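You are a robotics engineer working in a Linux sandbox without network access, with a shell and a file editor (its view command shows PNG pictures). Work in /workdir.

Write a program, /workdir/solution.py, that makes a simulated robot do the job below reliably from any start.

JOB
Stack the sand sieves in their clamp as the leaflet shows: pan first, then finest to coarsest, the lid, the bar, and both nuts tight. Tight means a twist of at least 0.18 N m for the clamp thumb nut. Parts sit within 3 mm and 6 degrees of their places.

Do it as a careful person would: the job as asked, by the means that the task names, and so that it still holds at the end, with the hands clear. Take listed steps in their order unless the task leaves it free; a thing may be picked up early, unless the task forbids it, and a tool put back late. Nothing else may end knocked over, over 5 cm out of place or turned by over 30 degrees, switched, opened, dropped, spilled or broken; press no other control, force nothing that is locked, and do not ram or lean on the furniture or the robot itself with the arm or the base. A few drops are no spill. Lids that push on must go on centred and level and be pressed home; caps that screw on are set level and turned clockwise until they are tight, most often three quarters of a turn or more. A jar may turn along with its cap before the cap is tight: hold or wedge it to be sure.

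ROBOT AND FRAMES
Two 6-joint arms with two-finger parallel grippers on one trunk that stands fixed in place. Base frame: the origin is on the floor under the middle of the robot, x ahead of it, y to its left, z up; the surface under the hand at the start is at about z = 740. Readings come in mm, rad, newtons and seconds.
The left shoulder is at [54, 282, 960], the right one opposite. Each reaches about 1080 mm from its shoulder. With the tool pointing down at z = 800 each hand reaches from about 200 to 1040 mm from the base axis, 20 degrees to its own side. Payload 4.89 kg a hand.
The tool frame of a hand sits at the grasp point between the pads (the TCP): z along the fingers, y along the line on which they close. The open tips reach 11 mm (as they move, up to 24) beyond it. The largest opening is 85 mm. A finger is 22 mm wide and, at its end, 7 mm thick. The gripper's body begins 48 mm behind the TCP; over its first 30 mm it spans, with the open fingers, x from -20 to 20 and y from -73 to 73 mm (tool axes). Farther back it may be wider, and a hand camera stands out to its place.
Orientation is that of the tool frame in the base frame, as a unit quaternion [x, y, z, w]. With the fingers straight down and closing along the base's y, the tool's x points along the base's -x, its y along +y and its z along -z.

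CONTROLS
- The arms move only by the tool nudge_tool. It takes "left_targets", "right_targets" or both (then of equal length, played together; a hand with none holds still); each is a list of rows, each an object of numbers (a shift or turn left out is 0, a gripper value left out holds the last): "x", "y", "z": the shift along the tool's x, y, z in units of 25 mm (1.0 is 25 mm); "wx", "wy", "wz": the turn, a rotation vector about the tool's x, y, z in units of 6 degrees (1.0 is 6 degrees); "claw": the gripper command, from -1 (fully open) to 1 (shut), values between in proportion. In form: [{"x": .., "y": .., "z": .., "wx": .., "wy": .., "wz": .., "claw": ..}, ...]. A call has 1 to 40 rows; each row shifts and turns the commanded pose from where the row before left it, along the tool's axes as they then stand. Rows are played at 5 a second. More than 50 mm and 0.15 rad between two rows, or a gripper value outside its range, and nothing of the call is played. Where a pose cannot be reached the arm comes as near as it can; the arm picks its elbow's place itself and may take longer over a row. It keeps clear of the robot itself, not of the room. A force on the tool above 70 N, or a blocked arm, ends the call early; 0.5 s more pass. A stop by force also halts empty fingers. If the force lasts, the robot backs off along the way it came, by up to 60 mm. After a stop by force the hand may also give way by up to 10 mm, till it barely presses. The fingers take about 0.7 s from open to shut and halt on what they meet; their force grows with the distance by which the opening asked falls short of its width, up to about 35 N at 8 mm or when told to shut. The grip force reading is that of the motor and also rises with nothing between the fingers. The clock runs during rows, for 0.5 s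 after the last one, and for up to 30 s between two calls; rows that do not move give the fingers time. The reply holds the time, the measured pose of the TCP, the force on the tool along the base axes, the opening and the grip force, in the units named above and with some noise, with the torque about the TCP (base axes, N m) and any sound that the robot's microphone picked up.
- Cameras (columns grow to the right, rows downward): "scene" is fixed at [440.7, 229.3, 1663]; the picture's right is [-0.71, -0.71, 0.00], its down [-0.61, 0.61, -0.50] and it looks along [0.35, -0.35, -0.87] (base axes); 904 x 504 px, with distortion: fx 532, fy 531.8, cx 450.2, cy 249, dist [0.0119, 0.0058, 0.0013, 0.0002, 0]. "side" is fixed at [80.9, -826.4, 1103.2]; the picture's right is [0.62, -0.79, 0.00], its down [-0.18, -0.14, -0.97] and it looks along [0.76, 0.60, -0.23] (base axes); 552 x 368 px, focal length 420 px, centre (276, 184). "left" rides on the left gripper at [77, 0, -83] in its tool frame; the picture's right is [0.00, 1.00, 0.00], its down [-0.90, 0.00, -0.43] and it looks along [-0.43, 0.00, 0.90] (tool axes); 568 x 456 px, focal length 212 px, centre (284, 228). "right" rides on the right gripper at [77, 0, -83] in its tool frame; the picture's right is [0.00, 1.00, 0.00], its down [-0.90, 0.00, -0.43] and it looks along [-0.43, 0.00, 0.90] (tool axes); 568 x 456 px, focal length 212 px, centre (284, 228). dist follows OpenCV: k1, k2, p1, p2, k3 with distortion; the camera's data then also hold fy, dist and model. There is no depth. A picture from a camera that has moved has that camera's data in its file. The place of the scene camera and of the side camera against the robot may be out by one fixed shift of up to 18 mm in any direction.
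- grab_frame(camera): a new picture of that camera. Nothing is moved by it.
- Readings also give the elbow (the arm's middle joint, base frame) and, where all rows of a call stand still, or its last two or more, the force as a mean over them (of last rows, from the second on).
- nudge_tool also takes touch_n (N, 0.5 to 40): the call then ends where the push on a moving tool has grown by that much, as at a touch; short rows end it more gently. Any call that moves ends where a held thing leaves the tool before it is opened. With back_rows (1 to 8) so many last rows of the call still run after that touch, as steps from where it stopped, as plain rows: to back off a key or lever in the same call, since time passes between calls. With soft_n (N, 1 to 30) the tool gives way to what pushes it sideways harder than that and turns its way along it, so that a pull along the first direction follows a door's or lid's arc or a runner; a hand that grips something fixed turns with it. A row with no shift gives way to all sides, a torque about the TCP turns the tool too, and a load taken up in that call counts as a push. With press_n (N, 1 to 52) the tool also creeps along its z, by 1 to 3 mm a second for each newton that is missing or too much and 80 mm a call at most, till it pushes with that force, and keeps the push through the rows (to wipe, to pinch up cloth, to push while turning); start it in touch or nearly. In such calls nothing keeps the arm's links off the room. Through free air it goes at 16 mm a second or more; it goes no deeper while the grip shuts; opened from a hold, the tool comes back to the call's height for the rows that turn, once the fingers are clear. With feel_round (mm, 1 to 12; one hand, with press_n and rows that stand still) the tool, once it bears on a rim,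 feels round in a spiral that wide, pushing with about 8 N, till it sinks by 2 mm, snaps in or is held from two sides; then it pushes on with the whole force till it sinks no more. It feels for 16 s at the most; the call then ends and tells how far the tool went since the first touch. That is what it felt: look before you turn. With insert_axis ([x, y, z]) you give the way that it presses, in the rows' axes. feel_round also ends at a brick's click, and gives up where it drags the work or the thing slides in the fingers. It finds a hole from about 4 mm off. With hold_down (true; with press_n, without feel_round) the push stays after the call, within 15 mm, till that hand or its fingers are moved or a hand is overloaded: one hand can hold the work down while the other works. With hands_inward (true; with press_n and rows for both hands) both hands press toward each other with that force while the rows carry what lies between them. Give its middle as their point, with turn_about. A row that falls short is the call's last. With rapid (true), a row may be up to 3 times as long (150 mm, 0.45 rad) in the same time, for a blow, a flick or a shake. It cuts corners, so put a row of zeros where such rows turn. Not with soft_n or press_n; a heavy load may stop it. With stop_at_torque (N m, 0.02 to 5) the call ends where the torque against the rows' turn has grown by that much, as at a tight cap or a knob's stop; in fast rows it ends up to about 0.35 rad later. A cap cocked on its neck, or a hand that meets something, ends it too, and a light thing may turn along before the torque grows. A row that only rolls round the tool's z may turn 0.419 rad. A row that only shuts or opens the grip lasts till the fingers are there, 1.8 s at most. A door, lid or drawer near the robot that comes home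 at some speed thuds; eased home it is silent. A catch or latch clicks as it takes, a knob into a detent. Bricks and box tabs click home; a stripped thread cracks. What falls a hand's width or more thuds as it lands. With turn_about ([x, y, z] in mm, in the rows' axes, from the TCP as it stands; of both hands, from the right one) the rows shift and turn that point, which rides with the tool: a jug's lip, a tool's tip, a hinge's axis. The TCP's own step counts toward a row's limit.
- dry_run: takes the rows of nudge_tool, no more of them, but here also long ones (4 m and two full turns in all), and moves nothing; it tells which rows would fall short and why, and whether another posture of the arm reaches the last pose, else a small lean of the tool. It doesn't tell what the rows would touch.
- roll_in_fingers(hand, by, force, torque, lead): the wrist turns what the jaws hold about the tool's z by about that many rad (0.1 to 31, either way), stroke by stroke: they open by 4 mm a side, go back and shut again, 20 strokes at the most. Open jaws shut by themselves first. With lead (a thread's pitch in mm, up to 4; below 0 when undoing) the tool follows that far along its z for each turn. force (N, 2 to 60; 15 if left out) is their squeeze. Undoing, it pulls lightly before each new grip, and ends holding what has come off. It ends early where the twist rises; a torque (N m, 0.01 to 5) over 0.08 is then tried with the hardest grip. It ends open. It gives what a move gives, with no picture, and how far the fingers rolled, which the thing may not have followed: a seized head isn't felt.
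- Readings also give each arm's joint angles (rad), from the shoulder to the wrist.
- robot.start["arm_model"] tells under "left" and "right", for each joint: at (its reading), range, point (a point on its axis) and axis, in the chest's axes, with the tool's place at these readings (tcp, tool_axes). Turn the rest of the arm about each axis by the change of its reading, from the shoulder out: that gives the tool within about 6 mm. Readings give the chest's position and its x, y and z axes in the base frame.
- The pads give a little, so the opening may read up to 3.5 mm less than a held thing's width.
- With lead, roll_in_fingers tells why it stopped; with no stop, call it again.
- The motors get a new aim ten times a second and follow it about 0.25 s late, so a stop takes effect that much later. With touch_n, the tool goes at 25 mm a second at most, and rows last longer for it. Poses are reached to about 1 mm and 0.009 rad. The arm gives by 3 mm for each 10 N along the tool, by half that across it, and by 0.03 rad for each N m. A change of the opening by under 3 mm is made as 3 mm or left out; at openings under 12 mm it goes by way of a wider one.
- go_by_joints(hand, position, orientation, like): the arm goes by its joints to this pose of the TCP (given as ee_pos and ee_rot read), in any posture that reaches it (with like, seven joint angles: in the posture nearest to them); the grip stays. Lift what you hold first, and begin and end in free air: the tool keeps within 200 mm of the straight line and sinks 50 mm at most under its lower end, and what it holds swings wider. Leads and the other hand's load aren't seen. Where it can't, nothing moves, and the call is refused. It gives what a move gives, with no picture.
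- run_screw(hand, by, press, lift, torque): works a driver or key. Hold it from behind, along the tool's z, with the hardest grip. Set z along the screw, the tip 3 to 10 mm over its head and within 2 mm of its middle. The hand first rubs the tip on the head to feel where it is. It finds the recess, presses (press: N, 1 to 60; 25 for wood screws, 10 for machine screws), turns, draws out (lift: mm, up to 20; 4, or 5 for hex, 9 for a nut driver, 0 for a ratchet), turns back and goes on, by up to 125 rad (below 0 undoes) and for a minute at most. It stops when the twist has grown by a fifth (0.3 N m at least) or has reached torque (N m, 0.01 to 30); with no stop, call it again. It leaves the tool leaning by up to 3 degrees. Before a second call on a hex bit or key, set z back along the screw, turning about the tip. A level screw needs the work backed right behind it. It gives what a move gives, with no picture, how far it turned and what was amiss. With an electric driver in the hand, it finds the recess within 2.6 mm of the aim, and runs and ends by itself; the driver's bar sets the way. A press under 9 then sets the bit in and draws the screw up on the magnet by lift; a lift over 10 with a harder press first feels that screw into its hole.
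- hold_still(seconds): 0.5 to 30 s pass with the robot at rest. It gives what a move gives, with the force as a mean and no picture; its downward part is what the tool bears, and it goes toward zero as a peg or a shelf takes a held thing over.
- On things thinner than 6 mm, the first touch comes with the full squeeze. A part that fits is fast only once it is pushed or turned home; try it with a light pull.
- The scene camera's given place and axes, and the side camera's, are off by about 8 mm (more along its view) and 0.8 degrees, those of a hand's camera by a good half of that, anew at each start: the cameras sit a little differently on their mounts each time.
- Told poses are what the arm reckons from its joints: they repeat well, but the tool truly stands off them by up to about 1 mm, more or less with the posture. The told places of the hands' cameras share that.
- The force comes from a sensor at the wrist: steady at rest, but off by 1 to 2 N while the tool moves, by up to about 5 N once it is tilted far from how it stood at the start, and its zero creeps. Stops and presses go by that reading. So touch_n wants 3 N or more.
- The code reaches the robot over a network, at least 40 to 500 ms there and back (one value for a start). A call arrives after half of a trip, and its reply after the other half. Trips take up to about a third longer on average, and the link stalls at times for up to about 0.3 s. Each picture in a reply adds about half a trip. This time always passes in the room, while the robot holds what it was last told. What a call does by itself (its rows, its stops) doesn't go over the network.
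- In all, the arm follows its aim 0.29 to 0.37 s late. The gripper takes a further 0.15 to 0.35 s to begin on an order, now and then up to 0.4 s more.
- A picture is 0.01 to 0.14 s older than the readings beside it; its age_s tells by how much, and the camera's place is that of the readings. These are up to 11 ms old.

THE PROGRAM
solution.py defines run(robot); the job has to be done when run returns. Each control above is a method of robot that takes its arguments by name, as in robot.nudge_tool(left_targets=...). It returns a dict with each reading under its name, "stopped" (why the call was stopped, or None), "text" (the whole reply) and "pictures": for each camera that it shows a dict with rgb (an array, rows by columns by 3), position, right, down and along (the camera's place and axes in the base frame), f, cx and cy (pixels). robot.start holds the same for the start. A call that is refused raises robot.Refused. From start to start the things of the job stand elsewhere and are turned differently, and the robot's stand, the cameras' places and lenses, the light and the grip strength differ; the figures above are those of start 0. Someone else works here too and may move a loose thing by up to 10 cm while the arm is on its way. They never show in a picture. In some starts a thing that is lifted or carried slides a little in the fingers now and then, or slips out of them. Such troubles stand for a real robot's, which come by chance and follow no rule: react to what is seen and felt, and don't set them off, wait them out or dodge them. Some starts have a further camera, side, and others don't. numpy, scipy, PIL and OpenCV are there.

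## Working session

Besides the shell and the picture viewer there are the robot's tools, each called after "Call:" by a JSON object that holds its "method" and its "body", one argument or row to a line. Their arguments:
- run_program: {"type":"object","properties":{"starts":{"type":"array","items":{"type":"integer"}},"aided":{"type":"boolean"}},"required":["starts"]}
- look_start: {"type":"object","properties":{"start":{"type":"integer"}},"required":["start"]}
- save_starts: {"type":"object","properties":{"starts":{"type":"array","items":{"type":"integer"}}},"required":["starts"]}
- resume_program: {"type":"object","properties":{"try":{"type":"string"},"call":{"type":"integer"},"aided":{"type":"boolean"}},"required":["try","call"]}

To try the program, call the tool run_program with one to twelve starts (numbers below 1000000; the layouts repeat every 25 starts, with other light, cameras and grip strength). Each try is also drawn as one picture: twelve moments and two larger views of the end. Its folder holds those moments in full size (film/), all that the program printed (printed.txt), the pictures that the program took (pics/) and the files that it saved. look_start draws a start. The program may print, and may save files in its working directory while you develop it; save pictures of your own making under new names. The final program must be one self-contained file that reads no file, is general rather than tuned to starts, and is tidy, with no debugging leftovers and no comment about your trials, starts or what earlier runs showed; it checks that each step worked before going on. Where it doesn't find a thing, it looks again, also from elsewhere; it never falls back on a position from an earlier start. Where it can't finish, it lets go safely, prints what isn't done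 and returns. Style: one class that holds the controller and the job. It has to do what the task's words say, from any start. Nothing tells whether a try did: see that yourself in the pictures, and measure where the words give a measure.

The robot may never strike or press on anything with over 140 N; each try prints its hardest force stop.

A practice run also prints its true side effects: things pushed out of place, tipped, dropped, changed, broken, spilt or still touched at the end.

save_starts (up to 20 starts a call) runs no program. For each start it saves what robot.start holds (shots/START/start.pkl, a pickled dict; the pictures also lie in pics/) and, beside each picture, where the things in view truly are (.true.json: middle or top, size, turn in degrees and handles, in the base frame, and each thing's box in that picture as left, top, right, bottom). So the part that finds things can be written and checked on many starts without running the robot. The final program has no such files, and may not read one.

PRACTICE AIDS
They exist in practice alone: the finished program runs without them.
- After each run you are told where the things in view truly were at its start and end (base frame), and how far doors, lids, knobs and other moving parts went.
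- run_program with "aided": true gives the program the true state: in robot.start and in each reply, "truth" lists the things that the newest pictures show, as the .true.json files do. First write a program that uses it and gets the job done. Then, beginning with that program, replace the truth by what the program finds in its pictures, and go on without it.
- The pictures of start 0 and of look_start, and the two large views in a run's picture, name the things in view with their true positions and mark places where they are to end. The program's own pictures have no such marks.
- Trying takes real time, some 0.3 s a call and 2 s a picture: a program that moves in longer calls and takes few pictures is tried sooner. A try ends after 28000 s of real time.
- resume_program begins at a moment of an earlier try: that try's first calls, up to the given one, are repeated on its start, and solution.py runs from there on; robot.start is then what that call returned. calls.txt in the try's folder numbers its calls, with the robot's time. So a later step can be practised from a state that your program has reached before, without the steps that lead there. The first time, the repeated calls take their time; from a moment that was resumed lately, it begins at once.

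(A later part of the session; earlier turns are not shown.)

```bash
cd /workdir && cat src/a_head.py src/b_motion.py
```

```text
"""Stack the sand sieves in their clamp: pan, sieves from fine to coarse, lid, bar and both nuts.

Lengths are in mm and angles in degrees unless a name says otherwise. A pose is a pair of a
position and a rotation matrix; a part's own frame stands at the middle of its underside.
"""
from functools import cache
from types import SimpleNamespace as Record

import cv2
import numpy as np
from scipy import ndimage
from scipy.spatial.transform import Rotation

# The kit.
TABLE_Z = 740.0
RINGS = ("pan", "blue", "green", "yellow", "red")  # pan, then 0.25, 0.5, 2 and 4 mm mesh
NUTS = ("first nut", "second nut")
PARTS = (*RINGS, "lid", "bar", *NUTS)
RING_RADIUS, RING_HEIGHT, RING_PITCH, WALL_RADIUS = 51.0, 34.0, 27.0, 48.5
LID_RADIUS, LID_TOP, KNOB_RADIUS, KNOB_TOP = 50.0, 10.0, 12.0, 27.0
BAR_HALF, BAR_UNDERSIDE, BAR_TOP = (90.0, 12.0), 22.0, 34.0
NUT_RADIUS, NUT_HEIGHT, COLLAR_RADIUS, COLLAR_HEIGHT = 14.0, 14.0, 7.0, 3.0
PLATE_HALF, PLATE_TOP, RECESS_FLOOR = (100.0, 68.0), 19.0, 12.0
ROD_OFFSET, ROD_RADIUS, ROD_TOP = 74.0, 3.0, 202.0
THREAD_PITCH, FREE_TURNS = 1.0, 6.0  # turns of a nut from the tip of its rod down to the bar
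TIGHT_TWIST = 0.22  # N m; leaves a margin over the 0.18 asked for

# How each kind of part is held: height of the finger tips, opening before and after, gap when held.
HOLDS = {
    "ring": Record(floor=14.0, opening=24.0, release=14.0, gap=(1.5, 7.0)),
    "lid": Record(floor=12.0, opening=44.0, release=36.0, gap=(20.0, 26.5)),
    "bar": Record(floor=22.0, opening=44.0, release=36.0, gap=(20.0, 26.5)),
    "nut": Record(floor=2.5, opening=44.0, release=38.0, gap=(24.0, 30.0)),
}

# The robot.
HANDS = ("right", "left")
UPPER_ARM, FOREARM, WRIST_OFFSET, WRIST_LINK, TOOL_LENGTH = 425.0, 392.0, 134.0, 100.0, 242.0
TIP, PAD_HALF, FULL_OPENING = 24.0, 11.0, 85.0
UP = np.array([0.0, 0.0, 1.0])
DOWN = np.diag([-1.0, 1.0, -1.0])

# Seeing. A tint is the log of red over green and of blue over green, less that of the table.
GREY = (-0.31, 0.07)
BANDS = {"blue": (-0.55, 0.6), "green": (-0.82, -0.47), "yellow": (0.02, -1.55), "red": (1.0, -0.19)}
BRASS = -0.33  # brass is less blue than this
SHAPES = {  # from above: half sizes, corner radius, height, and how far in from the outline it is solid
    "clamp": (PLATE_HALF, 0, PLATE_TOP, 18), "ring": ((0, 0), LID_RADIUS, 20, 16),
    "bar": (BAR_HALF, 0, BAR_TOP, 12), "nut": ((0, 0), NUT_RADIUS, NUT_HEIGHT, 14),
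}
STEP, GLINT, WALL = range(3)  # sorts of edge: between two colours, a bright line, a step on an upright wall
CELL, LAYER = 4.0, 36.0
CELLS = np.stack(np.meshgrid(np.arange(480, 1280, CELL), np.arange(-960, 520, CELL), TABLE_Z, indexing="ij"), -1)[:, :, 0]
LOOKOUTS = {  # x, y, yaw and lean of the tool
    "right": ((740, -620, 0, 0), (850, -620, -25, 20), (860, -400, 15, 20), (740, -420, -70, 0), (760, -260, 70, 0),
              (760, -170, 0, 0)),
    "left": ((740, 220, 0, 0), (830, 200, -5, 20), (840, 20, -25, 20), (740, 60, 70, 0), (700, -20, -70, 0),
             (720, -90, 0, 0)),
}
LOOK_HEIGHT = TABLE_Z + 300

# How far a pose may be off before a picture is taken: shifts in mm, turns in rad.
ON_MOUNT = (5.0, 5.0, 5.0, 0.01, 0.01, 0.01)
ON_TABLE = (10.0, 10.0, 1e-6, 1e-6, 1e-6, 0.1)
WELL_KNOWN = (1.0, 1.0, 1e-6, 1e-6, 1e-6, 0.004)
IN_HAND = (4.0, 0.8, 4.0, 0.02, 0.08, 0.01)
ON_ROD = (3.0, 3.0, 1.0, 0.005, 0.005, 1e-6)
ON_STACK = (3.0, 3.0, 3.0, 0.04, 0.04, 0.02)
LEVEL = (20.0, 20.0, 10.0, 1e-6, 1e-6, 1e-6)
ASKEW = (20.0, 20.0, 10.0, 0.2, 0.2, 0.2)


def vec(*values):
    return np.array(values, float)


def norm(v):
    return np.linalg.norm(v, axis=-1)


def unit(v):
    return v / np.maximum(norm(v), 1e-9)[..., None]


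def turn(rotation_vector):
    return Rotation.from_rotvec(rotation_vector).as_matrix()


def turn_vector(matrix):
    return Rotation.from_matrix(matrix).as_rotvec()


def spin(yaw):
    return turn(np.radians(yaw)[..., None] * UP)


def yaw_of(matrix):
    """The turn about the vertical that is left of a rotation once its tilt is taken out."""
    return np.degrees(np.arctan2(matrix[..., 1, 0] - matrix[..., 0, 1], matrix[..., 0, 0] + matrix[..., 1, 1]))


def tilt_of(matrix):
    return np.degrees(np.arccos(np.clip(matrix[2, 2], -1, 1)))


def pitch(angle):
    return turn(vec(0, np.radians(angle), 0))


def compose(a, b):
    return a[0] + a[1] @ b[0], a[1] @ b[1]


def inverse(a):
    return -a[1].T @ a[0], a[1].T


def raised(pose, height):
    return pose[0] + height * UP, pose[1]


def shifted(pose, change):
    """The pose after a small shift and turn (six numbers, mm and rad) along its own axes."""
    return compose(pose, (change[:3], turn(change[3:])))


def placed(pose, points):
    return pose[0] + points @ pose[1].T


def sample(image, pixels):
    """Values of a picture between its pixels; zero outside of it."""
    rows = pixels.reshape(-1, pixels.shape[-2], 2).astype(np.float32)
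    return cv2.remap(image, rows, None, cv2.INTER_LINEAR).reshape(pixels.shape[:-1] + image.shape[2:])


def circle(radius, z, count, x=0.0, y=0.0):
    a = np.linspace(0, 2 * np.pi, count, endpoint=False)
    return np.stack([x + radius * np.cos(a), y + radius * np.sin(a), np.full(count, z)], -1)


def kind_of(name):
    return "ring" if name in RINGS else "nut" if name in NUTS else name


class SieveStacker:
    """The controller and the job."""

    def __init__(self, robot):
        self.robot = robot
        self.state = robot.start
        chest, axes = vec(*self.state["chest position"]), np.array(self.state["chest axes"])
        self.shoulder = {h: chest + vec(*self.state["arm_model"][h]["point"][0]) @ axes for h in HANDS}
        self.aim = {h: self.pose(h) for h in HANDS}
        self.load = {h: None for h in HANDS}
        self.parts = {}
        self.stacked = []
        self.clamp = None
        self.eye = {h: compose(inverse(self.pose(h)), self.told_pose(self.state["pictures"][h])) for h in HANDS}
        self.mount = {h: np.zeros(6) for h in HANDS}
        self.table_tint = {}
        self.margin = np.zeros(CELLS.shape[:2])
        self.clutter = np.full((1, 1, 1), np.inf)
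        self.top_offset = np.zeros(3)
        self.nuts = {}
        self.collar_up = {}
        self.setbacks = []

    # ------------------------------------------------------------------ moving

    def pose(self, hand):
        return vec(*self.state[hand + "_ee_pos"]), Rotation.from_quat(self.state[hand + "_ee_rot"]).as_matrix()

    def force(self, hand):
        return vec(*self.state[hand + "_ft_force"])

    def torque(self, hand):
        return vec(*self.state[hand + "_ft_torque"])

    def gap(self, hand):
        return self.state[hand + "_finger_gap"]

    def rest(self, seconds=0.6):
        self.state = self.robot.hold_still(seconds=seconds)

    def play(self, hand, poses, opening=None, free=True, **options):
        """Lead the tool through the poses, one row each; tells why it was stopped, if it was."""
        rows, last = [], self.aim[hand]
        for pose in poses:
            shift, rotation = compose(inverse(last), pose)
            values = [*shift / 25.0, *np.degrees(turn_vector(rotation)) / 6.0]
            rows.append(dict(zip(("x", "y", "z", "wx", "wy", "wz"), map(float, values))))
            last = pose
        if opening is not None:
            rows[0]["claw"] = float(np.clip(1 - 2 * opening / FULL_OPENING, -1, 1))
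        for i in range(0, len(rows), 40):
            self.state = self.robot.nudge_tool(**{hand + "_targets": rows[i:i + 40]}, **options)
            if self.state["stopped"] or "out of reach" in self.state["text"]:
                self.aim[hand] = self.pose(hand)
                return self.state["stopped"] or "out of reach"
        if free:
            shift, rotation = compose(inverse(last), self.pose(hand))
            angle = turn_vector(rotation)
            last = compose(last, (shift * (1.0 if norm(shift) > 1.5 else 0.5),
                                  turn(angle * (1.0 if norm(angle) > 0.01 else 0.5))))
        self.aim[hand] = last
        return None

    @staticmethod
    def line(start, end, step=40.0, angle=7.0):
        """Poses from one to another; yaw and tilt are blended apart, so the wrist never rolls the long way."""
        yaws = [yaw_of(pose[1] @ DOWN) for pose in (start, end)]
        tilts = [turn_vector(pose[1] @ DOWN @ spin(yaw).T) for pose, yaw in zip((start, end), yaws)]
        swing = abs(yaws[1] - yaws[0]) + np.degrees(norm(tilts[1] - tilts[0]))
        count = int(max(1, np.ceil(norm(end[0] - start[0]) / step), np.ceil(swing / angle)))
        s = np.arange(1, count + 1) / count
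        points = start[0] + s[:, None] * (end[0] - start[0])
        rotations = turn(tilts[0] + s[:, None] * (tilts[1] - tilts[0])) @ spin(yaws[0] + s * (yaws[1] - yaws[0])) @ DOWN
        return list(zip(points, rotations))

    def move(self, hand, pose, step=20.0, **options):
        return self.play(hand, self.line(self.aim[hand], pose, step), **options)

    def settle(self, hand, pose, within=0.6):
        """Go to a pose in free air and take out what the arm is off by."""
        for _ in range(4):
            shift, rotation = compose(inverse(pose), self.pose(hand))
            if norm(shift) < within and norm(turn_vector(rotation)) < 0.01:
                break
            self.move(hand, pose)

    def grip(self, hand, opening):
        self.play(hand, [self.aim[hand]] * 3, opening, free=False)

    def travel(self, hand, goal, opening=None):
        """Go to a pose by the shortest of a few detours that is in reach and clear of everything."""
        start = self.aim[hand]
        ends = self.judge(hand, np.array([start[0], goal[0]]), np.array([start[1], goal[1]]), opening)
        want_room, want_slack = min(30.0, ends.room.min() - 2), min(10.0, ends.slack.min() - 1)

        def via(pose, height, back):
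            inward = unit((self.shoulder[hand] - pose[0]) * (1, 1, 0))
            return raised((pose[0] + back * inward, pose[1]), max(0.0, TABLE_Z + height - pose[0][2]))

        routes = [[start, via(start, h0, b0), via(goal, h1, b1), goal]
                  for h0, h1 in ((0, 0), (150, 150), (285, 0), (0, 285), (285, 285), (330, 330))
                  for b0 in (0, 60, 150, 260) for b1 in (0, 60, 150, 260)]
        load = self.load[hand]

        def length(route):  # what is carried had better stay over the table
            astray = load and any(self.look_up(self.margin, compose(pose, load.seat)[0]) == 0 for pose in route[1:3])
            return sum(norm(b[0] - a[0]) for a, b in zip(route, route[1:])) + (400 if astray else 0)

        routes.sort(key=length)
        best, best_room = None, min(2.0, want_room)
        for route in routes:
            legs = [(a, b) for a, b in zip(route, route[1:]) if norm(b[0] - a[0]) > 0 or a is route[1]]
            fine = [pose for a, b in legs for pose in self.line(a, b, 15.0, 5.0)]
            verdict = self.judge(hand, *map(np.array, zip(*fine)), opening)
            if verdict.slack.min() >= want_slack and verdict.room.min() > best_room:
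                best, best_room = legs, verdict.room.min()
                if best_room >= want_room:
                    break
        if best is None:
            return "no clear way"
        step = 30.0 if load else 42.0
        poses = [pose for a, b in best for pose in self.line(a, b, step) + [b]]
        return self.play(hand, poses, opening)

    def park(self, hand):
        if norm(self.aim[hand][0] - self.parking(hand)) > 20:
            self.travel(hand, (self.parking(hand), DOWN))

    def parking(self, hand):
        return self.shoulder[hand] + vec(400, 0, 90)

    def make_way_for(self, hand):
        self.park(HANDS[1 - HANDS.index(hand)])

    def rise(self, hand, height):
        return self.move(hand, raised(self.aim[hand], height))

    # ------------------------------------------------------------------ reach and room

    @staticmethod
    def hand_balls(opening):
        """Balls (x, y, z, radius) in the tool frame that cover the hand; the first twelve are the fingers."""
        half = opening / 2
        back = 13.0 * (opening / FULL_OPENING) ** 3
        balls = [(x, s * (half + 4), z - back, 7) for x in (-5, 5) for s in (-1, 1) for z in (18, 6, -8)]
        for s in (-1, 1):
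            balls += [(0, s * (half + 14), -24 - back, 17), (0, s * (32 + 0.65 * half), -42, 19),
                      (0, s * (44 + 0.3 * half), -62, 21)]
        balls += [(0, 0, -72, 28), (84, 0, -95, 21), (56, 0, -108, 11), (-40, 0, -96, 27)]
        balls += [(0, 0, z, 41) for z in (-115, -140, -165, -190, -215)] + [(0, 0, -TOOL_LENGTH, 55)]
        return np.array(balls, float)

    @staticmethod
    def part_balls(kind):
        if kind == "bar":
            return np.array([(x, 0, 28, 15) for x in np.linspace(-80, 80, 11)] + [(-33, 0, 12, 15), (33, 0, 12, 15)])
        if kind == "nut":
            return np.array([(0, 0, 7, 15.0)])
        return np.column_stack([circle(35, 17, 12), np.full(12, 19.0)])

    def arm_balls(self, hand, points, rotations):
        """For tool poses: the arm's length to spare, the wrist's roll, and balls that cover wrist and forearm."""
        side = 1.0 if hand == "right" else -1.0
        shoulder, axis = self.shoulder[hand], rotations[:, :, 2]
        wrist = points - TOOL_LENGTH * axis
        out = wrist - shoulder
        heading = np.arctan2(out[:, 1], out[:, 0]) - side * np.arcsin(WRIST_OFFSET / norm(out[:, :2]).clip(150))
        across = np.stack([-np.sin(heading), np.cos(heading), 0 * heading], -1)
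        link = unit(np.cross(axis, across))
        knuckle = wrist - WRIST_LINK * link
        end = knuckle - side * WRIST_OFFSET * across
        span = norm(end - shoulder)
        along = unit(end - shoulder)
        run = ((span ** 2 + UPPER_ARM ** 2 - FOREARM ** 2) / (2 * span)).clip(0, UPPER_ARM)
        elbow = shoulder + run[:, None] * along + np.sqrt(UPPER_ARM ** 2 - run ** 2)[:, None] * np.cross(along, across)
        roll = np.degrees(np.arccos(np.clip(-(link * rotations[:, :, 0]).sum(-1), -1, 1)))
        centres = [knuckle, (wrist + knuckle) / 2, (knuckle + end) / 2]
        centres += [end + s * (elbow - end) for s in np.linspace(0, 0.8, 7)]
        return UPPER_ARM + FOREARM - span, roll, np.stack(centres, 1), np.full(len(centres), 60.0)

    def stack_height(self):
        """The height over the table at which the next part comes to rest."""
        rings = sum(name in RINGS for name in self.stacked)
        return (RECESS_FLOOR + RING_PITCH * rings + LID_TOP * ("lid" in self.stacked)
                + BAR_TOP * ("bar" in self.stacked))

    def obstacles(self, without=None):
        """Upright blocks with round corners: (name, pose, half sizes, corner radius, top)."""
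        blocks = []
        for name, pose in self.parts.items():
            if name != without:
                kind, flat = kind_of(name), (vec(*pose[0][:2], TABLE_Z), spin(yaw_of(pose[1])))
                half, radius, top = {"ring": ((0, 0), RING_RADIUS, RING_HEIGHT), "lid": ((0, 0), LID_RADIUS, LID_TOP),
                                     "bar": (BAR_HALF, 0, BAR_TOP), "nut": ((0, 0), NUT_RADIUS, NUT_HEIGHT)}[kind]
                blocks.append((name, flat, half, radius, top + pose[0][2] - TABLE_Z))
                if kind == "lid":
                    blocks.append((name, flat, half, KNOB_RADIUS, KNOB_TOP + pose[0][2] - TABLE_Z))
        if self.clamp is not None:
            blocks.append(("plate", self.clamp, PLATE_HALF, 0, PLATE_TOP))
            blocks.append(("stack", self.clamp, (0, 0), RING_RADIUS, min(self.stack_height() + 6, 180.0)))
            if "bar" in self.stacked:
                blocks.append(("stack", self.clamp, BAR_HALF, 0, self.stack_height()))
            for side in (-1, 1):
                rod = (self.rod(side), self.clamp[1])
                blocks.append(("rod", rod, (0, 0), *((NUT_RADIUS, ROD_TOP + 8) if "bar" in self.stacked
                                                     else (ROD_RADIUS, ROD_TOP))))
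        return blocks

    def rod(self, side):
        return self.clamp[0] + side * ROD_OFFSET * self.clamp[1][:, 0]

    @staticmethod
    def distance(points, block):
        _, (origin, rotation), half, radius, top = block
        local = (points - origin) @ rotation
        flat = np.abs(local[..., :2]) - half
        aside = np.hypot(flat[..., 0].clip(0), flat[..., 1].clip(0)) + flat.max(-1).clip(None, 0) - radius
        above = local[..., 2] - top
        return np.hypot(aside.clip(0), above.clip(0)) + np.maximum(aside, above).clip(None, 0)

    def judge(self, hand, points, rotations, opening=None, without=None, beside=()):
        """Reach to spare, roll and free room at tool poses. The fingers may be close to the blocks in beside."""
        balls = self.hand_balls(self.gap(hand) if opening is None else opening)
        load = self.load[hand]
        if load and not beside:
            held = self.part_balls(kind_of(load.name))
            balls = np.vstack([balls, np.column_stack([load.seat[0] + held[:, :3] @ load.seat[1].T, held[:, 3]])])
        slack, roll, arm, arm_radii = self.arm_balls(hand, points, rotations)
        centres = np.concatenate([points[:, None] + balls[:, :3] @ rotations.transpose(0, 2, 1), arm], 1)
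        radii = np.concatenate([balls[:, 3], arm_radii])
        room = (centres[..., 2] - radii - TABLE_Z)[:, 12 * ("table" in beside):].min(1)
        room = np.minimum(room, (self.look_up(self.clutter, centres) - radii).min(1))
        for block in self.obstacles(without):
            room = np.minimum(room, (self.distance(centres, block) - radii)[:, 12 * (block[0] in beside):].min(1))
        return Record(slack=slack, roll=roll, room=room)

    # ------------------------------------------------------------------ choosing grasps

    @staticmethod
    def grasp(kind, lean, side=1):
        """The tool's pose in the part's frame. It may lean about the line on which the fingers close."""
        rotation = pitch(-lean) @ DOWN
        offset = 5.0 * np.clip(lean / 30.0, -1, 1)
        height = HOLDS[kind].floor + (PAD_HALF - abs(offset)) * abs(np.sin(np.radians(lean)))
        pinch = vec(0, side * WALL_RADIUS if kind == "ring" else 0, height)
        return pinch - rotation @ vec(offset, 0, TIP), rotation

    def grasps(self, kind):
        """All ways to hold a kind of part, each with a cost that grows with its lean."""
        found = [Record(lean=lean, cant=0, pose=self.grasp(kind, lean, side),
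                        cost=abs(lean) / 15 + (lean / 30) ** 2 + (lean < 0))
                 for lean in (0, 10, 20, 30, 38, 46, -15, -30, -45) for side in ((1, -1) if kind == "ring" else (1,))]
        if kind == "bar":  # a far bar can be fetched by two opposite edges
            for lean in (0, 20):
                for cant in (-35, -25, -15, 15, 25, 35):
                    rotation = turn(vec(np.radians(cant), 0, 0)) @ self.grasp(kind, lean)[1]
                    pose = ((BAR_UNDERSIDE + BAR_TOP) / 2 * UP - rotation @ vec(0, 0, TIP - 10), rotation)
                    found.append(Record(lean=lean, cant=cant, pose=pose, cost=5 + lean / 20 + abs(cant) / 20))
        return found

    def options(self, hand, name):
        """The grasps to choose from; only the present one if the hand holds the part."""
        load = self.load[hand]
        return [Record(cant=0, cost=0, pose=inverse(load.seat))] if load else self.grasps(kind_of(name))

    def site_costs(self, hand, name, origin, yaws, lifts, beside, tilt=np.eye(3)):
        """What it costs to have the part at a place, for each grasp and yaw; infinite where that can't be done."""
        kind, spins, costs = kind_of(name), tilt @ spin(np.asarray(yaws, float)), []
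        for grasp in self.options(hand, name):
            points = (origin + spins @ grasp.pose[0])[:, None] + np.outer(lifts, tilt[:, 2])
            rotations = np.repeat(spins @ grasp.pose[1], len(lifts), 0)
            verdict = self.judge(hand, points.reshape(-1, 3), rotations, HOLDS[kind].opening, name, beside)
            slack, room = (v.reshape(len(yaws), -1).min(1) for v in (verdict.slack, verdict.room))
            roll = verdict.roll.reshape(len(yaws), -1).max(1)
            cost = ((35 - slack).clip(0) / 12) ** 2 + ((28 - room).clip(0) / 8) ** 2 + (roll / 110) ** 2
            possible = (slack > 8) & (room > 4) & (roll < 160) & (abs(yaw_of(spins)) < 172)
            costs.append(np.where(possible, cost, np.inf))
        return np.array(costs)

    def table_costs(self, hand, name, pose):
        yaws = yaw_of(pose[1]) + vec(0, 180) if name == "bar" else np.arange(-165.0, 166, 15)
        below = [block[0] for block in self.obstacles(name) if block[4] < pose[0][2] - TABLE_Z + 8]
        lifts = (0, 20, 45, 70) + (120, 170) * ("plate" in below)
        return yaws, self.site_costs(hand, name, pose[0], yaws, lifts, ("table", *below), pose[1] @ spin(-yaw_of(pose[1])))

    def stack_costs(self, hand, name, origin):
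        kind = kind_of(name)
        yaws = yaw_of(self.clamp[1]) + vec(0, 180) if kind == "bar" else np.arange(-170.0, 171, 10)
        lifts = np.linspace(0, self.entry_height(kind), 8 if kind == "ring" else 3)
        beside = ("table", "plate", "stack") + (("rod",) if kind == "nut" else ())
        costs = self.site_costs(hand, name, origin, yaws, lifts, beside)
        costs[[grasp.cant != 0 for grasp in self.options(hand, name)]] = np.inf
        return yaws, costs

    def entry_height(self, kind):
        """How far over its place a part is brought in, to be clear of the rods."""
        return ROD_TOP + 18 - self.stack_height() - (BAR_UNDERSIDE - 6 if kind == "bar" else 0)

    def best_transfer(self, hand, name, source, target):
        grasps = self.grasps(kind_of(name))
        total = source[1].min(1) + target[1].min(1)
        total += [grasp.cost + 2 * self.setbacks.count((name, hand, grasp.lean)) for grasp in grasps]
        i = int(np.argmin(total))
        return Record(hand=hand, cost=total[i], grasp=grasps[i].pose, lean=grasps[i].lean, spot=None,
                      pick_yaw=source[0][np.argmin(source[1][i])], place_yaw=target[0][np.argmin(target[1][i])])

    def free_spots(self, name):
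        """Places on the table, within reach of both arms, where a part can be set down; the roomiest first."""
        xs, ys = np.meshgrid(np.arange(600.0, 960, 20), np.arange(-560.0, 300, 20))
        origins = np.column_stack([xs.ravel(), ys.ravel(), np.full(xs.size, TABLE_Z)])
        balls, spots = self.part_balls(kind_of(name)), []
        for yaw in (range(0, 180, 30) if name == "bar" else (0,)):
            points = origins[:, None] + (balls[:, :3] * (1, 1, 0)) @ spin(yaw).T
            room = np.min([self.distance(points, block) for block in self.obstacles(name)], 0)
            room = (np.minimum(room, self.look_up(self.margin, points)) - balls[:, 3]).min(1)
            spots += [(origin, yaw, min(r, 45.0)) for origin, r in zip(origins, room) if r > 14]
        return spots

    def plan(self, name, origin):
        """Choose hand and grasp to bring a part to its place, or else to a spot from which that can be done."""
        picks = {h: self.table_costs(h, name, self.parts[name]) for h in HANDS}
        places = {h: self.stack_costs(h, name, origin) for h in HANDS}
        best = min((self.best_transfer(h, name, picks[h], places[h]) for h in HANDS), key=lambda t: t.cost)
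        if best.cost < 7:
            return best
        lean_costs = [grasp.cost for grasp in self.grasps(kind_of(name))]
        first = min(HANDS, key=lambda h: np.min(picks[h][1].min(1) + lean_costs))
        second = min(HANDS, key=lambda h: np.min(places[h][1].min(1) + lean_costs))

        def promise(spot):
            stretch = sum(max(0.0, norm((spot[0] - self.shoulder[h])[:2]) - 850) for h in (first, second))
            return 0.3 * stretch - spot[2] + 0.01 * norm(spot[0] - self.parts[name][0])

        tried = []
        for spot, yaw, room in sorted(self.free_spots(name), key=promise):
            if any(norm(spot - other) < 50 and yaw == other_yaw for other, other_yaw in tried):
                continue
            tried.append((spot, yaw))
            pose = (spot, spin(yaw))
            leg = self.best_transfer(first, name, picks[first], self.table_costs(first, name, pose))
            onward = self.best_transfer(second, name, self.table_costs(second, name, pose), places[second])
            leg.cost += onward.cost + 4 + (45 - room) / 15
            leg.spot = spot
            if leg.cost < best.cost:
                best = leg
            if len(tried) >= (40 if name == "bar" or not np.isfinite(best.cost) else 5):
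                break
        return best if np.isfinite(best.cost) else None
```

```bash
cd /workdir && cat src/c_vision.py
```

```text
    # ------------------------------------------------------------------ seeing

    @staticmethod
    def told_pose(picture):
        axes = np.column_stack([picture[key] for key in ("right", "down", "along")])
        return vec(*picture["position"]), Rotation.from_matrix(axes).as_matrix()

    def snap(self, hand):
        """A picture from a hand's camera, with its tints (log of red and of blue over green) and what the hand hides."""
        picture = self.robot.grab_frame(camera=hand)["pictures"][hand]
        image = cv2.GaussianBlur(picture["rgb"].astype(np.float32), (0, 0), 0.6)
        logs, told = np.log(image + 6), self.told_pose(picture)
        view = Record(hand=hand, told=told, tool=compose(told, inverse(self.eye[hand])), image=image,
                      tint=logs[..., ::2] - logs[..., 1:2], focal=picture["f"], centre=vec(picture["cx"], picture["cy"]))
        view.clear = np.zeros(image.shape[:2], np.float32)
        view.clear[3:-3, 3:-3] = 1
        for corners in self.hand_hulls(self.gap(hand)):
            self.blot(view.clear, view, placed(view.tool, corners))
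        view.beyond, load = view.clear.copy(), self.load[hand]
        if load:
            top = self.outline(load.name)[:, :3] * (1.06, 1.06, 1)
            self.blot(view.beyond, view, placed(compose(view.tool, load.seat), np.vstack([top, top * (1, 1, 0)])))
        return view

    @staticmethod
    def hand_hulls(opening):
        """Corner points, in the tool frame, of convex pieces that cover the gripper as its camera sees it."""
        half, tip = opening / 2, TIP - 13.0 * (opening / FULL_OPENING) ** 3
        pieces = [[(12, half - 1, tip + 1), (12, half + 8, tip + 1), (12, half + 15, tip - 10),
                   (12, half + 17, tip - 45), (12, half - 1, tip - 45)],
                  [(20, half + 2, tip - 38), (20, half + 20, tip - 38), (20, 26, -90), (20, 2, -90)],
                  [(14, half + 18, tip - 40), (14, half + 32, tip - 42), (14, 62 + 0.3 * half, -78), (14, 20, -95)],
                  [(22, 0, -50), (22, 36, -50), (38, 42, -80), (38, 0, -80)]]
        return [vec(*[(sx * x, sy * y, z) for x, y, z in piece for sx in (-1, 1)]) for piece in pieces for sy in (-1, 1)]

    def camera(self, view):
        return shifted(view.told, self.mount[view.hand])

    def project(self, view, points):
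        position, axes = self.camera(view)
        local = (points - position) @ axes
        return (view.centre + view.focal * local[..., :2] / local[..., 2:].clip(5)).clip(-9999, 9999)

    def blot(self, mask, view, corners):
        cv2.fillConvexPoly(mask, cv2.convexHull(self.project(view, corners).round().astype(np.int32)), 0)

    @staticmethod
    @cache
    def outline(name):
        """A thing's edges, as rows of a point, the way the edge runs there, and its sort."""
        def arc(radius, z, count, x=0.0, sort=STEP):
            return np.column_stack([circle(radius, z, count, x), np.cross(UP, circle(1, 0, count)), np.full(count, sort)])

        def frame(half, z, corner, spacing, sort=STEP):
            return np.array([[*spin(90.0 * quarter) @ (out, s, z), *spin(90.0 * quarter)[:, 1], sort]
                             for quarter, (out, along) in enumerate((half, half[::-1]) * 2)
                             for s in np.linspace(corner - along, along - corner, int(2 * along / spacing) + 2)])

        ends = (-ROD_OFFSET, ROD_OFFSET)
        if name in RINGS:
            walls = [(50.0, 7.3)] + [(49.9, 12.8)] * (name != "pan")
            edges = [arc(49.0, RING_HEIGHT, 72, sort=GLINT)] + [arc(*wall, 48, sort=WALL) for wall in walls]
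        elif name == "lid":
            edges = [arc(LID_RADIUS, LID_TOP, 72)]
        elif name == "bar":
            edges = [frame(BAR_HALF, BAR_TOP, 3, 5), frame(BAR_HALF, BAR_UNDERSIDE, 3, 8, WALL)]
            edges += [arc(3.7, BAR_TOP, 8, x) for x in ends]
        elif name in NUTS:
            edges = [arc(NUT_RADIUS - 0.6, NUT_HEIGHT, 24), arc(ROD_RADIUS, NUT_HEIGHT, 8)]
        elif name == "upturned nut":
            head = NUT_HEIGHT - COLLAR_HEIGHT
            edges = [arc(NUT_RADIUS - 0.6, head, 24), arc(ROD_RADIUS, NUT_HEIGHT, 8), arc(COLLAR_RADIUS, head, 16, sort=WALL)]
        else:
            edges = [frame(PLATE_HALF, PLATE_TOP, 14, 6), arc(47.6, PLATE_TOP, 36)]
            edges += [arc(7.0, PLATE_TOP + 2.5, 8, x) for x in ends]
        return np.vstack(edges)

    def in_sight(self, view, thing):
        """Those of a thing's edge points that the picture shows."""
        model = self.outline("upturned nut" if self.collar_up.get(thing.name) else thing.name)
        points, load = placed(thing.pose, model[:, :3]), self.load[view.hand]
        back = unit(self.camera(view)[0] - points)
        facing = (back * (np.cross(model[:, 3:6], UP) @ thing.pose[1].T)).sum(1)
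        seen = sample(view.clear if load and load.name == thing.name else view.beyond, self.project(view, points)) > 0.99
        seen &= (model[:, 6] != WALL) | (facing * view.focal / norm(self.camera(view)[0] - points) > 0.45)
        rays = points[:, None] + back[:, None] * np.arange(4.0, 200, 6)[:, None]
        for block in self.obstacles(thing.name):
            if block[0] not in ("plate", "rod", *NUTS) and norm((block[1][0] - thing.pose[0])[:2]) < 250 and seen.any():
                seen[seen] = self.distance(rays[seen], block).min(1) > -1
        return model[seen]

    def match(self, view, thing, reach):
        """Find a thing's edges within reach (pixels) of where they should show.

        Gives how far off each is, how distinct it is, and how it moves with the camera's and the thing's pose.
        """
        model = self.in_sight(view, thing)
        if len(model) < 12:
            return None
        points = placed(thing.pose, model[:, :3])
        pixels = self.project(view, points)
        normals = unit(self.project(view, placed(thing.pose, model[:, :3] + model[:, 3:6])) - pixels) @ [[0, 1], [-1, 0]]
        steps = np.arange(-reach - 4, reach + 4.1, 0.5)
        colour = sample(view.image, pixels[:, None] + steps[:, None] * normals[:, None])
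        change = colour[:, 5:-3] - colour[:, 3:-5]
        edge = np.hypot(change.mean(-1), 3 * change.std(-1))
        gold = colour @ vec((0.5, 0.5, -0.4), (0.6, 0.6, -1.2)).T
        line = (gold[:, 4:-4] - np.maximum(gold[:, :-8], gold[:, 8:])).max(-1).clip(0)
        strength = np.where(model[:, 6:] == GLINT, line, edge) / (colour.mean((1, 2))[:, None] + 30)
        steps, rows = steps[4:-4], np.arange(len(model))
        shifts = np.stack(np.meshgrid(*[np.arange(-reach, reach + 0.1, 0.5)] * 2), -1).reshape(-1, 2)
        shifts = shifts[norm(shifts) <= reach]
        across = shifts @ normals.T
        votes = np.tanh(strength / 0.15)[rows, np.round(2 * (across - steps[0])).astype(int)].mean(1)
        near = strength * np.exp(-0.5 * ((steps - across[np.argmax(votes)][:, None]) / min(2.0, 1 + reach / 4)) ** 2)
        k = np.argmax(near, 1).clip(2, len(steps) - 3)
        k += np.argmax([strength[rows, k + i] for i in (-1, 0, 1)], 0) - 1
        before, peak, after = (strength[rows, k + i] for i in (-1, 0, 1))
        offset = steps[k] + 0.25 * (after - before) / (2 * peak - before - after).clip(1e-6)
        weight = np.tanh(peak / 0.08) ** 2 * (peak >= np.maximum(before, after))
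        position, axes = self.camera(view)
        local = (points - position) @ axes
        slope = np.column_stack([normals, -(normals * local[:, :2]).sum(1) / local[:, 2]]) * view.focal / local[:, 2:]
        own = slope @ axes.T @ thing.pose[1]
        return Record(offset=offset.clip(steps[0], steps[-1]), weight=weight, model=model, pixels=pixels, normals=normals,
                      slopes=np.hstack([-slope, np.cross(slope, local), own, np.cross(model[:, :3], own)]))

    def fit(self, views, things, reaches, calibrate=False):
        """Move the things, and if asked the cameras on their mounts, till their edges lie on those in the pictures.

        Each thing has a name, a pose and how far each of its six freedoms may be off. It is given the
        number and the share of its edge points that were found.
        """
        spread = np.concatenate([2 * (ON_MOUNT if calibrate else (1e-6,) * 6)] + [t.spread for t in things])
        moved = np.zeros(len(spread))
        for reach in reaches:
            found = [(view, i, self.match(view, thing, reach)) for view in views for i, thing in enumerate(things)]
            found = [entry for entry in found if entry[2]]
            step = np.zeros(len(spread))
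            for width in (reach, reach / 2, reach / 4, 0, 0, 0):
                normal, pull = np.diag(spread ** -2.0), -moved / spread ** 2
                for view, i, edges in found:
                    columns = np.r_[6 * HANDS.index(view.hand) + np.arange(6), 12 + 6 * i + np.arange(6)]
                    edges.miss = edges.offset - edges.slopes @ step[columns]
                    weighted = edges.slopes.T * edges.weight / (1 + (edges.miss / max(width, 0.6)) ** 2) ** 2
                    normal[np.ix_(columns, columns)] += weighted @ edges.slopes
                    pull[columns] += weighted @ edges.offset
                step = np.linalg.solve(normal, pull)
            moved += step
            for i, hand in enumerate(HANDS):
                self.mount[hand] = self.mount[hand] + step[6 * i:6 * i + 6]
            for i, thing in enumerate(things):
                thing.pose = shifted(thing.pose, step[12 + 6 * i:18 + 6 * i])
                hits = np.concatenate([[0.0]] + [e.weight * (abs(e.miss) < 1.0) for _, j, e in found if j == i])
                thing.share, thing.hits = hits.mean(), hits.sum()
        return found

    # ------------------------------------------------------------------ finding things

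    def tints(self, view, points):
        """The tints at these points against the table's own, and whether the points are near and in the clear."""
        pixels = self.project(view, points)
        seen = (sample(view.beyond, pixels) > 0.99) & (norm(points - view.told[0]) < 640)
        return sample(view.tint, pixels) - self.table_tint.get(view.hand, 0), seen

    def overhead(self, views, height):
        """For each cell at a height over the table: how many views show it, as bare table, and as grey."""
        counts = np.zeros((3, *CELLS.shape[:2]), np.float32)
        for view in views:
            tint, seen = self.tints(view, CELLS + height * UP)
            counts += [seen, seen & (norm(tint) < 0.16), seen & (norm(tint - GREY) < 0.16)]
        return counts

    def likeness(self, views, kind):
        """How well a kind of thing fills its outline at each cell, with bare table round it; and its best yaw there."""
        half, radius, height, depth = SHAPES[kind]
        seen, bare, grey = self.overhead(views, height)
        size = int((np.hypot(*half) + radius + 18) / CELL)
        patch = np.stack(np.meshgrid(*[CELL * np.arange(-size, size + 1)] * 2, 0, indexing="ij"), -1)[:, :, 0]

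        def share(counts, kernel):
            kernel = (kernel / kernel.sum()).astype(np.float32)
            hits, total = (cv2.filter2D(c, -1, kernel, borderType=cv2.BORDER_CONSTANT) for c in (counts, seen))
            return hits / np.maximum(total, 0.6)

        yaws, scores = np.arange(0.0, 180, 5 if half[0] else 180), []
        for yaw in yaws:
            out = self.distance(patch, (kind, (np.zeros(3), spin(yaw)), half, radius, np.inf))
            inside = share(seen - bare if kind == "ring" else grey, (out > -depth) & (out < -2))
            scores.append(inside * share(bare, (out > 5) & (out < 16)))
        return np.max(scores, 0), yaws[np.argmax(scores, 0)]

    def identify(self, views, pose):
        """What a round thing may be: pan or lid if its floor is brass, else the sieve with a band of that colour."""
        wall, floor, band = [], [], circle(RING_RADIUS - 1, 21, 72)
        for view in views:
            eye = placed(inverse(pose), self.camera(view)[0])
            facing = (unit(eye - band) * circle(1, 0, 72)).sum(1) > 0.28
            for found, points, good in ((wall, band, facing), (floor, circle(24, 10, 24), unit(eye)[2] > 0.65)):
                tint, seen = self.tints(view, placed(pose, points))
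                found += list(tint[seen & good])
        if len(floor) < 6:
            return []
        if np.median(floor, 0)[1] < BRASS:
            return ["pan", "lid"]
        votes = sorted((sum(norm(tint - colour) < 0.38 for tint in wall), name) for name, colour in BANDS.items())
        return [votes[-1][1]] if votes[-1][0] > 4 + 3 * votes[-2][0] else []

    def detect(self, views, calibrate=False):
        """Find the clamp and the parts that lie on the table, as far as the views show them; the surest first."""
        things, vacant = [], np.ones(CELLS.shape[:2], bool)
        for kind, count in (("clamp", 1), ("ring", 7), ("bar", 2), ("nut", 4)):
            score, yaws = self.likeness(views, kind)
            for _ in range(count):
                cell = np.unravel_index(np.argmax(score * vacant), score.shape)
                if score[cell] * vacant[cell] < 0.3:
                    break
                pose = (CELLS[cell], spin(yaws[cell]))
                things.append(Record(kind=kind, name=NUTS[0] if kind == "nut" else kind, pose=pose, spread=ON_TABLE))
                vacant &= self.distance(CELLS, (kind, pose, *SHAPES[kind][:2], np.inf)) > 12
                score *= norm(CELLS - pose[0]) > (80 if kind == "ring" else 25)
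        for reaches, in_doubt in (((9, 5, 2), [RINGS[1]]), ((4, 2, 2), [])):
            things = [Record(**{**vars(thing), "name": name}) for thing in things
                      for name in (self.identify(views, thing.pose) or in_doubt if thing.kind == "ring" else [thing.name])]
            self.fit(views, things, reaches, calibrate)
            things.sort(key=lambda thing: -self.belief(thing) * (20 if thing.name == "pan" else 1))  # a pan passes for a lid
            things = [thing for i, thing in enumerate(things)
                      if all(norm(thing.pose[0] - surer.pose[0]) > 25 for surer in things[:i])]
        return [thing for thing in things if self.belief(thing) > 0]

    @staticmethod
    def belief(thing, least=0.7):
        """Above zero if enough of a fitted thing's edges were found; those of a ring are the faintest."""
        return thing.share * (thing.hits > 10) - {"ring": 0.33, "nut": least - 0.12}.get(kind_of(thing.name), least)

    def fits(self, views, name, guesses, spread, reaches=(12, 4, 2), margin=0.05):
        """Fit a thing from each of these poses; gives the fits that the pictures bear out."""
        things = [Record(name=name, pose=guess, spread=spread) for guess in guesses]
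        for thing in things:
            self.fit(views, [thing], reaches)
        return [thing for thing in things if self.belief(thing, 0.5) > margin]

    def sight(self, view, name, pose, spread, reach=12):
        """The pose of a thing that should be at about this pose, or None if the picture doesn't show it there."""
        found = self.fits([view], name, [pose], spread, (reach, 4, 2))
        return found[0].pose if found else None

    def sight_part(self, view, name):
        """The pose of a loose part from close by. A nut whose face isn't plain lies collar up."""
        spread = ON_STACK if tilt_of(self.parts[name][1]) > 0.2 else ON_TABLE
        self.collar_up[name] = False
        pose = self.sight(view, name, self.parts[name], spread)
        if pose and name == "lid" and np.median(self.tints(view, placed(pose, circle(6, KNOB_TOP, 12)))[0][:, 1]) < BRASS:
            return None  # no knob to take it by
        if pose is None or name not in NUTS:
            return pose
        face = placed(pose, np.vstack([circle(radius, NUT_HEIGHT, 24) for radius in (6, 7.5, 9)]))
        dark, middle = np.percentile(sample(view.image, self.project(view, face)).mean(-1), (3, 50))
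        self.collar_up[name] = dark < 0.73 * middle
        return self.sight(view, name, pose, spread)

    def sight_fallen(self, views, name, radius):
        """The pose of a part that may lie on or against other things, within a radius of where it is taken to be."""
        (origin, rotation), steps = self.parts[name], np.arange(-radius, radius + 1, 20.0)
        spots = origin + vec(*[(x, y, 0) for x in steps for y in steps if np.hypot(x, y) <= radius])
        tops = np.max([block[4] * (self.distance(spots, block) < 0) for block in self.obstacles(name)], 0)
        spots = np.vstack([spots + 8 * UP, (spots + np.outer(tops, UP))[tops > 12]])
        guesses = [(spot, rotation @ spin(yaw)) for spot in spots for yaw in ((-24, -12, 0, 12, 24) if name == "bar" else (0,))]

        def plausible(thing):
            return self.has_room(thing) and (name not in (*RINGS, "lid") or name in (self.identify(views, thing.pose) or PARTS))

        found = self.fits(views, name, guesses, LEVEL if name in NUTS else ASKEW, (10, 6, 4, 2), -0.1)
        best = max(filter(plausible, found), key=lambda thing: thing.hits, default=None)
        if best and name not in NUTS:
            top = self.outline(name)[0, 2] * UP
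            guesses = [compose(best.pose, (top - turn(tip) @ top, turn(tip))) for tip in (*circle(0.2, 0, 8), *circle(0.4, 0, 8))]
            best = max([best] + self.fits(views, name, guesses, ASKEW, (6, 4, 2, 2), 0), key=lambda thing: thing.hits)
        return best.pose if best and self.belief(best) > -0.07 else None

    def has_room(self, thing):
        """Whether what looks like a part isn't just a piece of something else."""
        return all(self.distance(thing.pose[0] + NUT_HEIGHT * UP, block) > 3
                   for block in self.obstacles(thing.name) if block[0] not in NUTS)

    def register(self, things):
        """Take note of what was found on the table; gives the names."""
        taken = self.stacked + [load.name for load in self.load.values() if load]
        noted = []
        for thing in things:
            if thing.name == "clamp" and "clamp" not in noted:
                if self.clamp and self.clamp[1][:, 0] @ thing.pose[1][:, 0] < 0:
                    thing.pose = (thing.pose[0], spin(180.0) @ thing.pose[1])
                self.clamp = thing.pose
            elif thing.name not in (*NUTS, *taken, *noted):
                self.parts[thing.name] = thing.pose
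            else:
                continue
            noted.append(thing.name)
        nuts = [thing.pose for thing in things if thing.name in NUTS][:2]
        pairs = [(norm(self.parts[name][0] - pose[0]) if name in self.parts else 150.0, name, i)
                 for name in NUTS if name not in taken for i, pose in enumerate(nuts)]
        for _, name, i in sorted(pairs):
            if name not in noted and nuts[i]:
                self.parts[name], nuts[i] = nuts[i], None
                noted.append(name)
        return noted

    def map_table(self, views):
        """Note how far each cell is from the table's edge, and how far each spot over it is from other things on it."""
        seen, bare, _ = self.overhead(views, 0)
        known = np.min([self.distance(CELLS, block) for block in self.obstacles()], 0) < 30
        labels = ndimage.label(ndimage.binary_opening(bare > 0.25 * seen, iterations=2) | known)[0]
        top = labels == 1 + np.argmax(np.bincount(labels.ravel())[1:])
        self.margin = CELL * ndimage.distance_transform_edt(np.pad(top, 1))[1:-1, 1:-1]
        hull = cv2.fillConvexPoly(np.zeros(top.shape, np.uint8), cv2.convexHull(cv2.findNonZero(np.uint8(top))), 1)
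        layers = [ndimage.binary_opening(ndimage.binary_erosion(hull, iterations=6) & ~top & (seen > 0), iterations=2)]
        for height in np.arange(1, 8) * LAYER:
            layers.append(layers[-1] & (self.overhead(views, height - LAYER / 2)[1] == 0))
        solid = np.stack(layers + [np.zeros_like(top)] * 5, -1)
        if solid.any():
            self.clutter = ndimage.distance_transform_edt(~solid, (CELL, CELL, LAYER)).astype(np.float32)

    @staticmethod
    def look_up(grid, points):
        index = np.round((points - CELLS[0, 0]) / (CELL, CELL, LAYER)).astype(int)
        return grid[tuple(index[..., i].clip(0, size - 1) for i, size in enumerate(grid.shape))]
```

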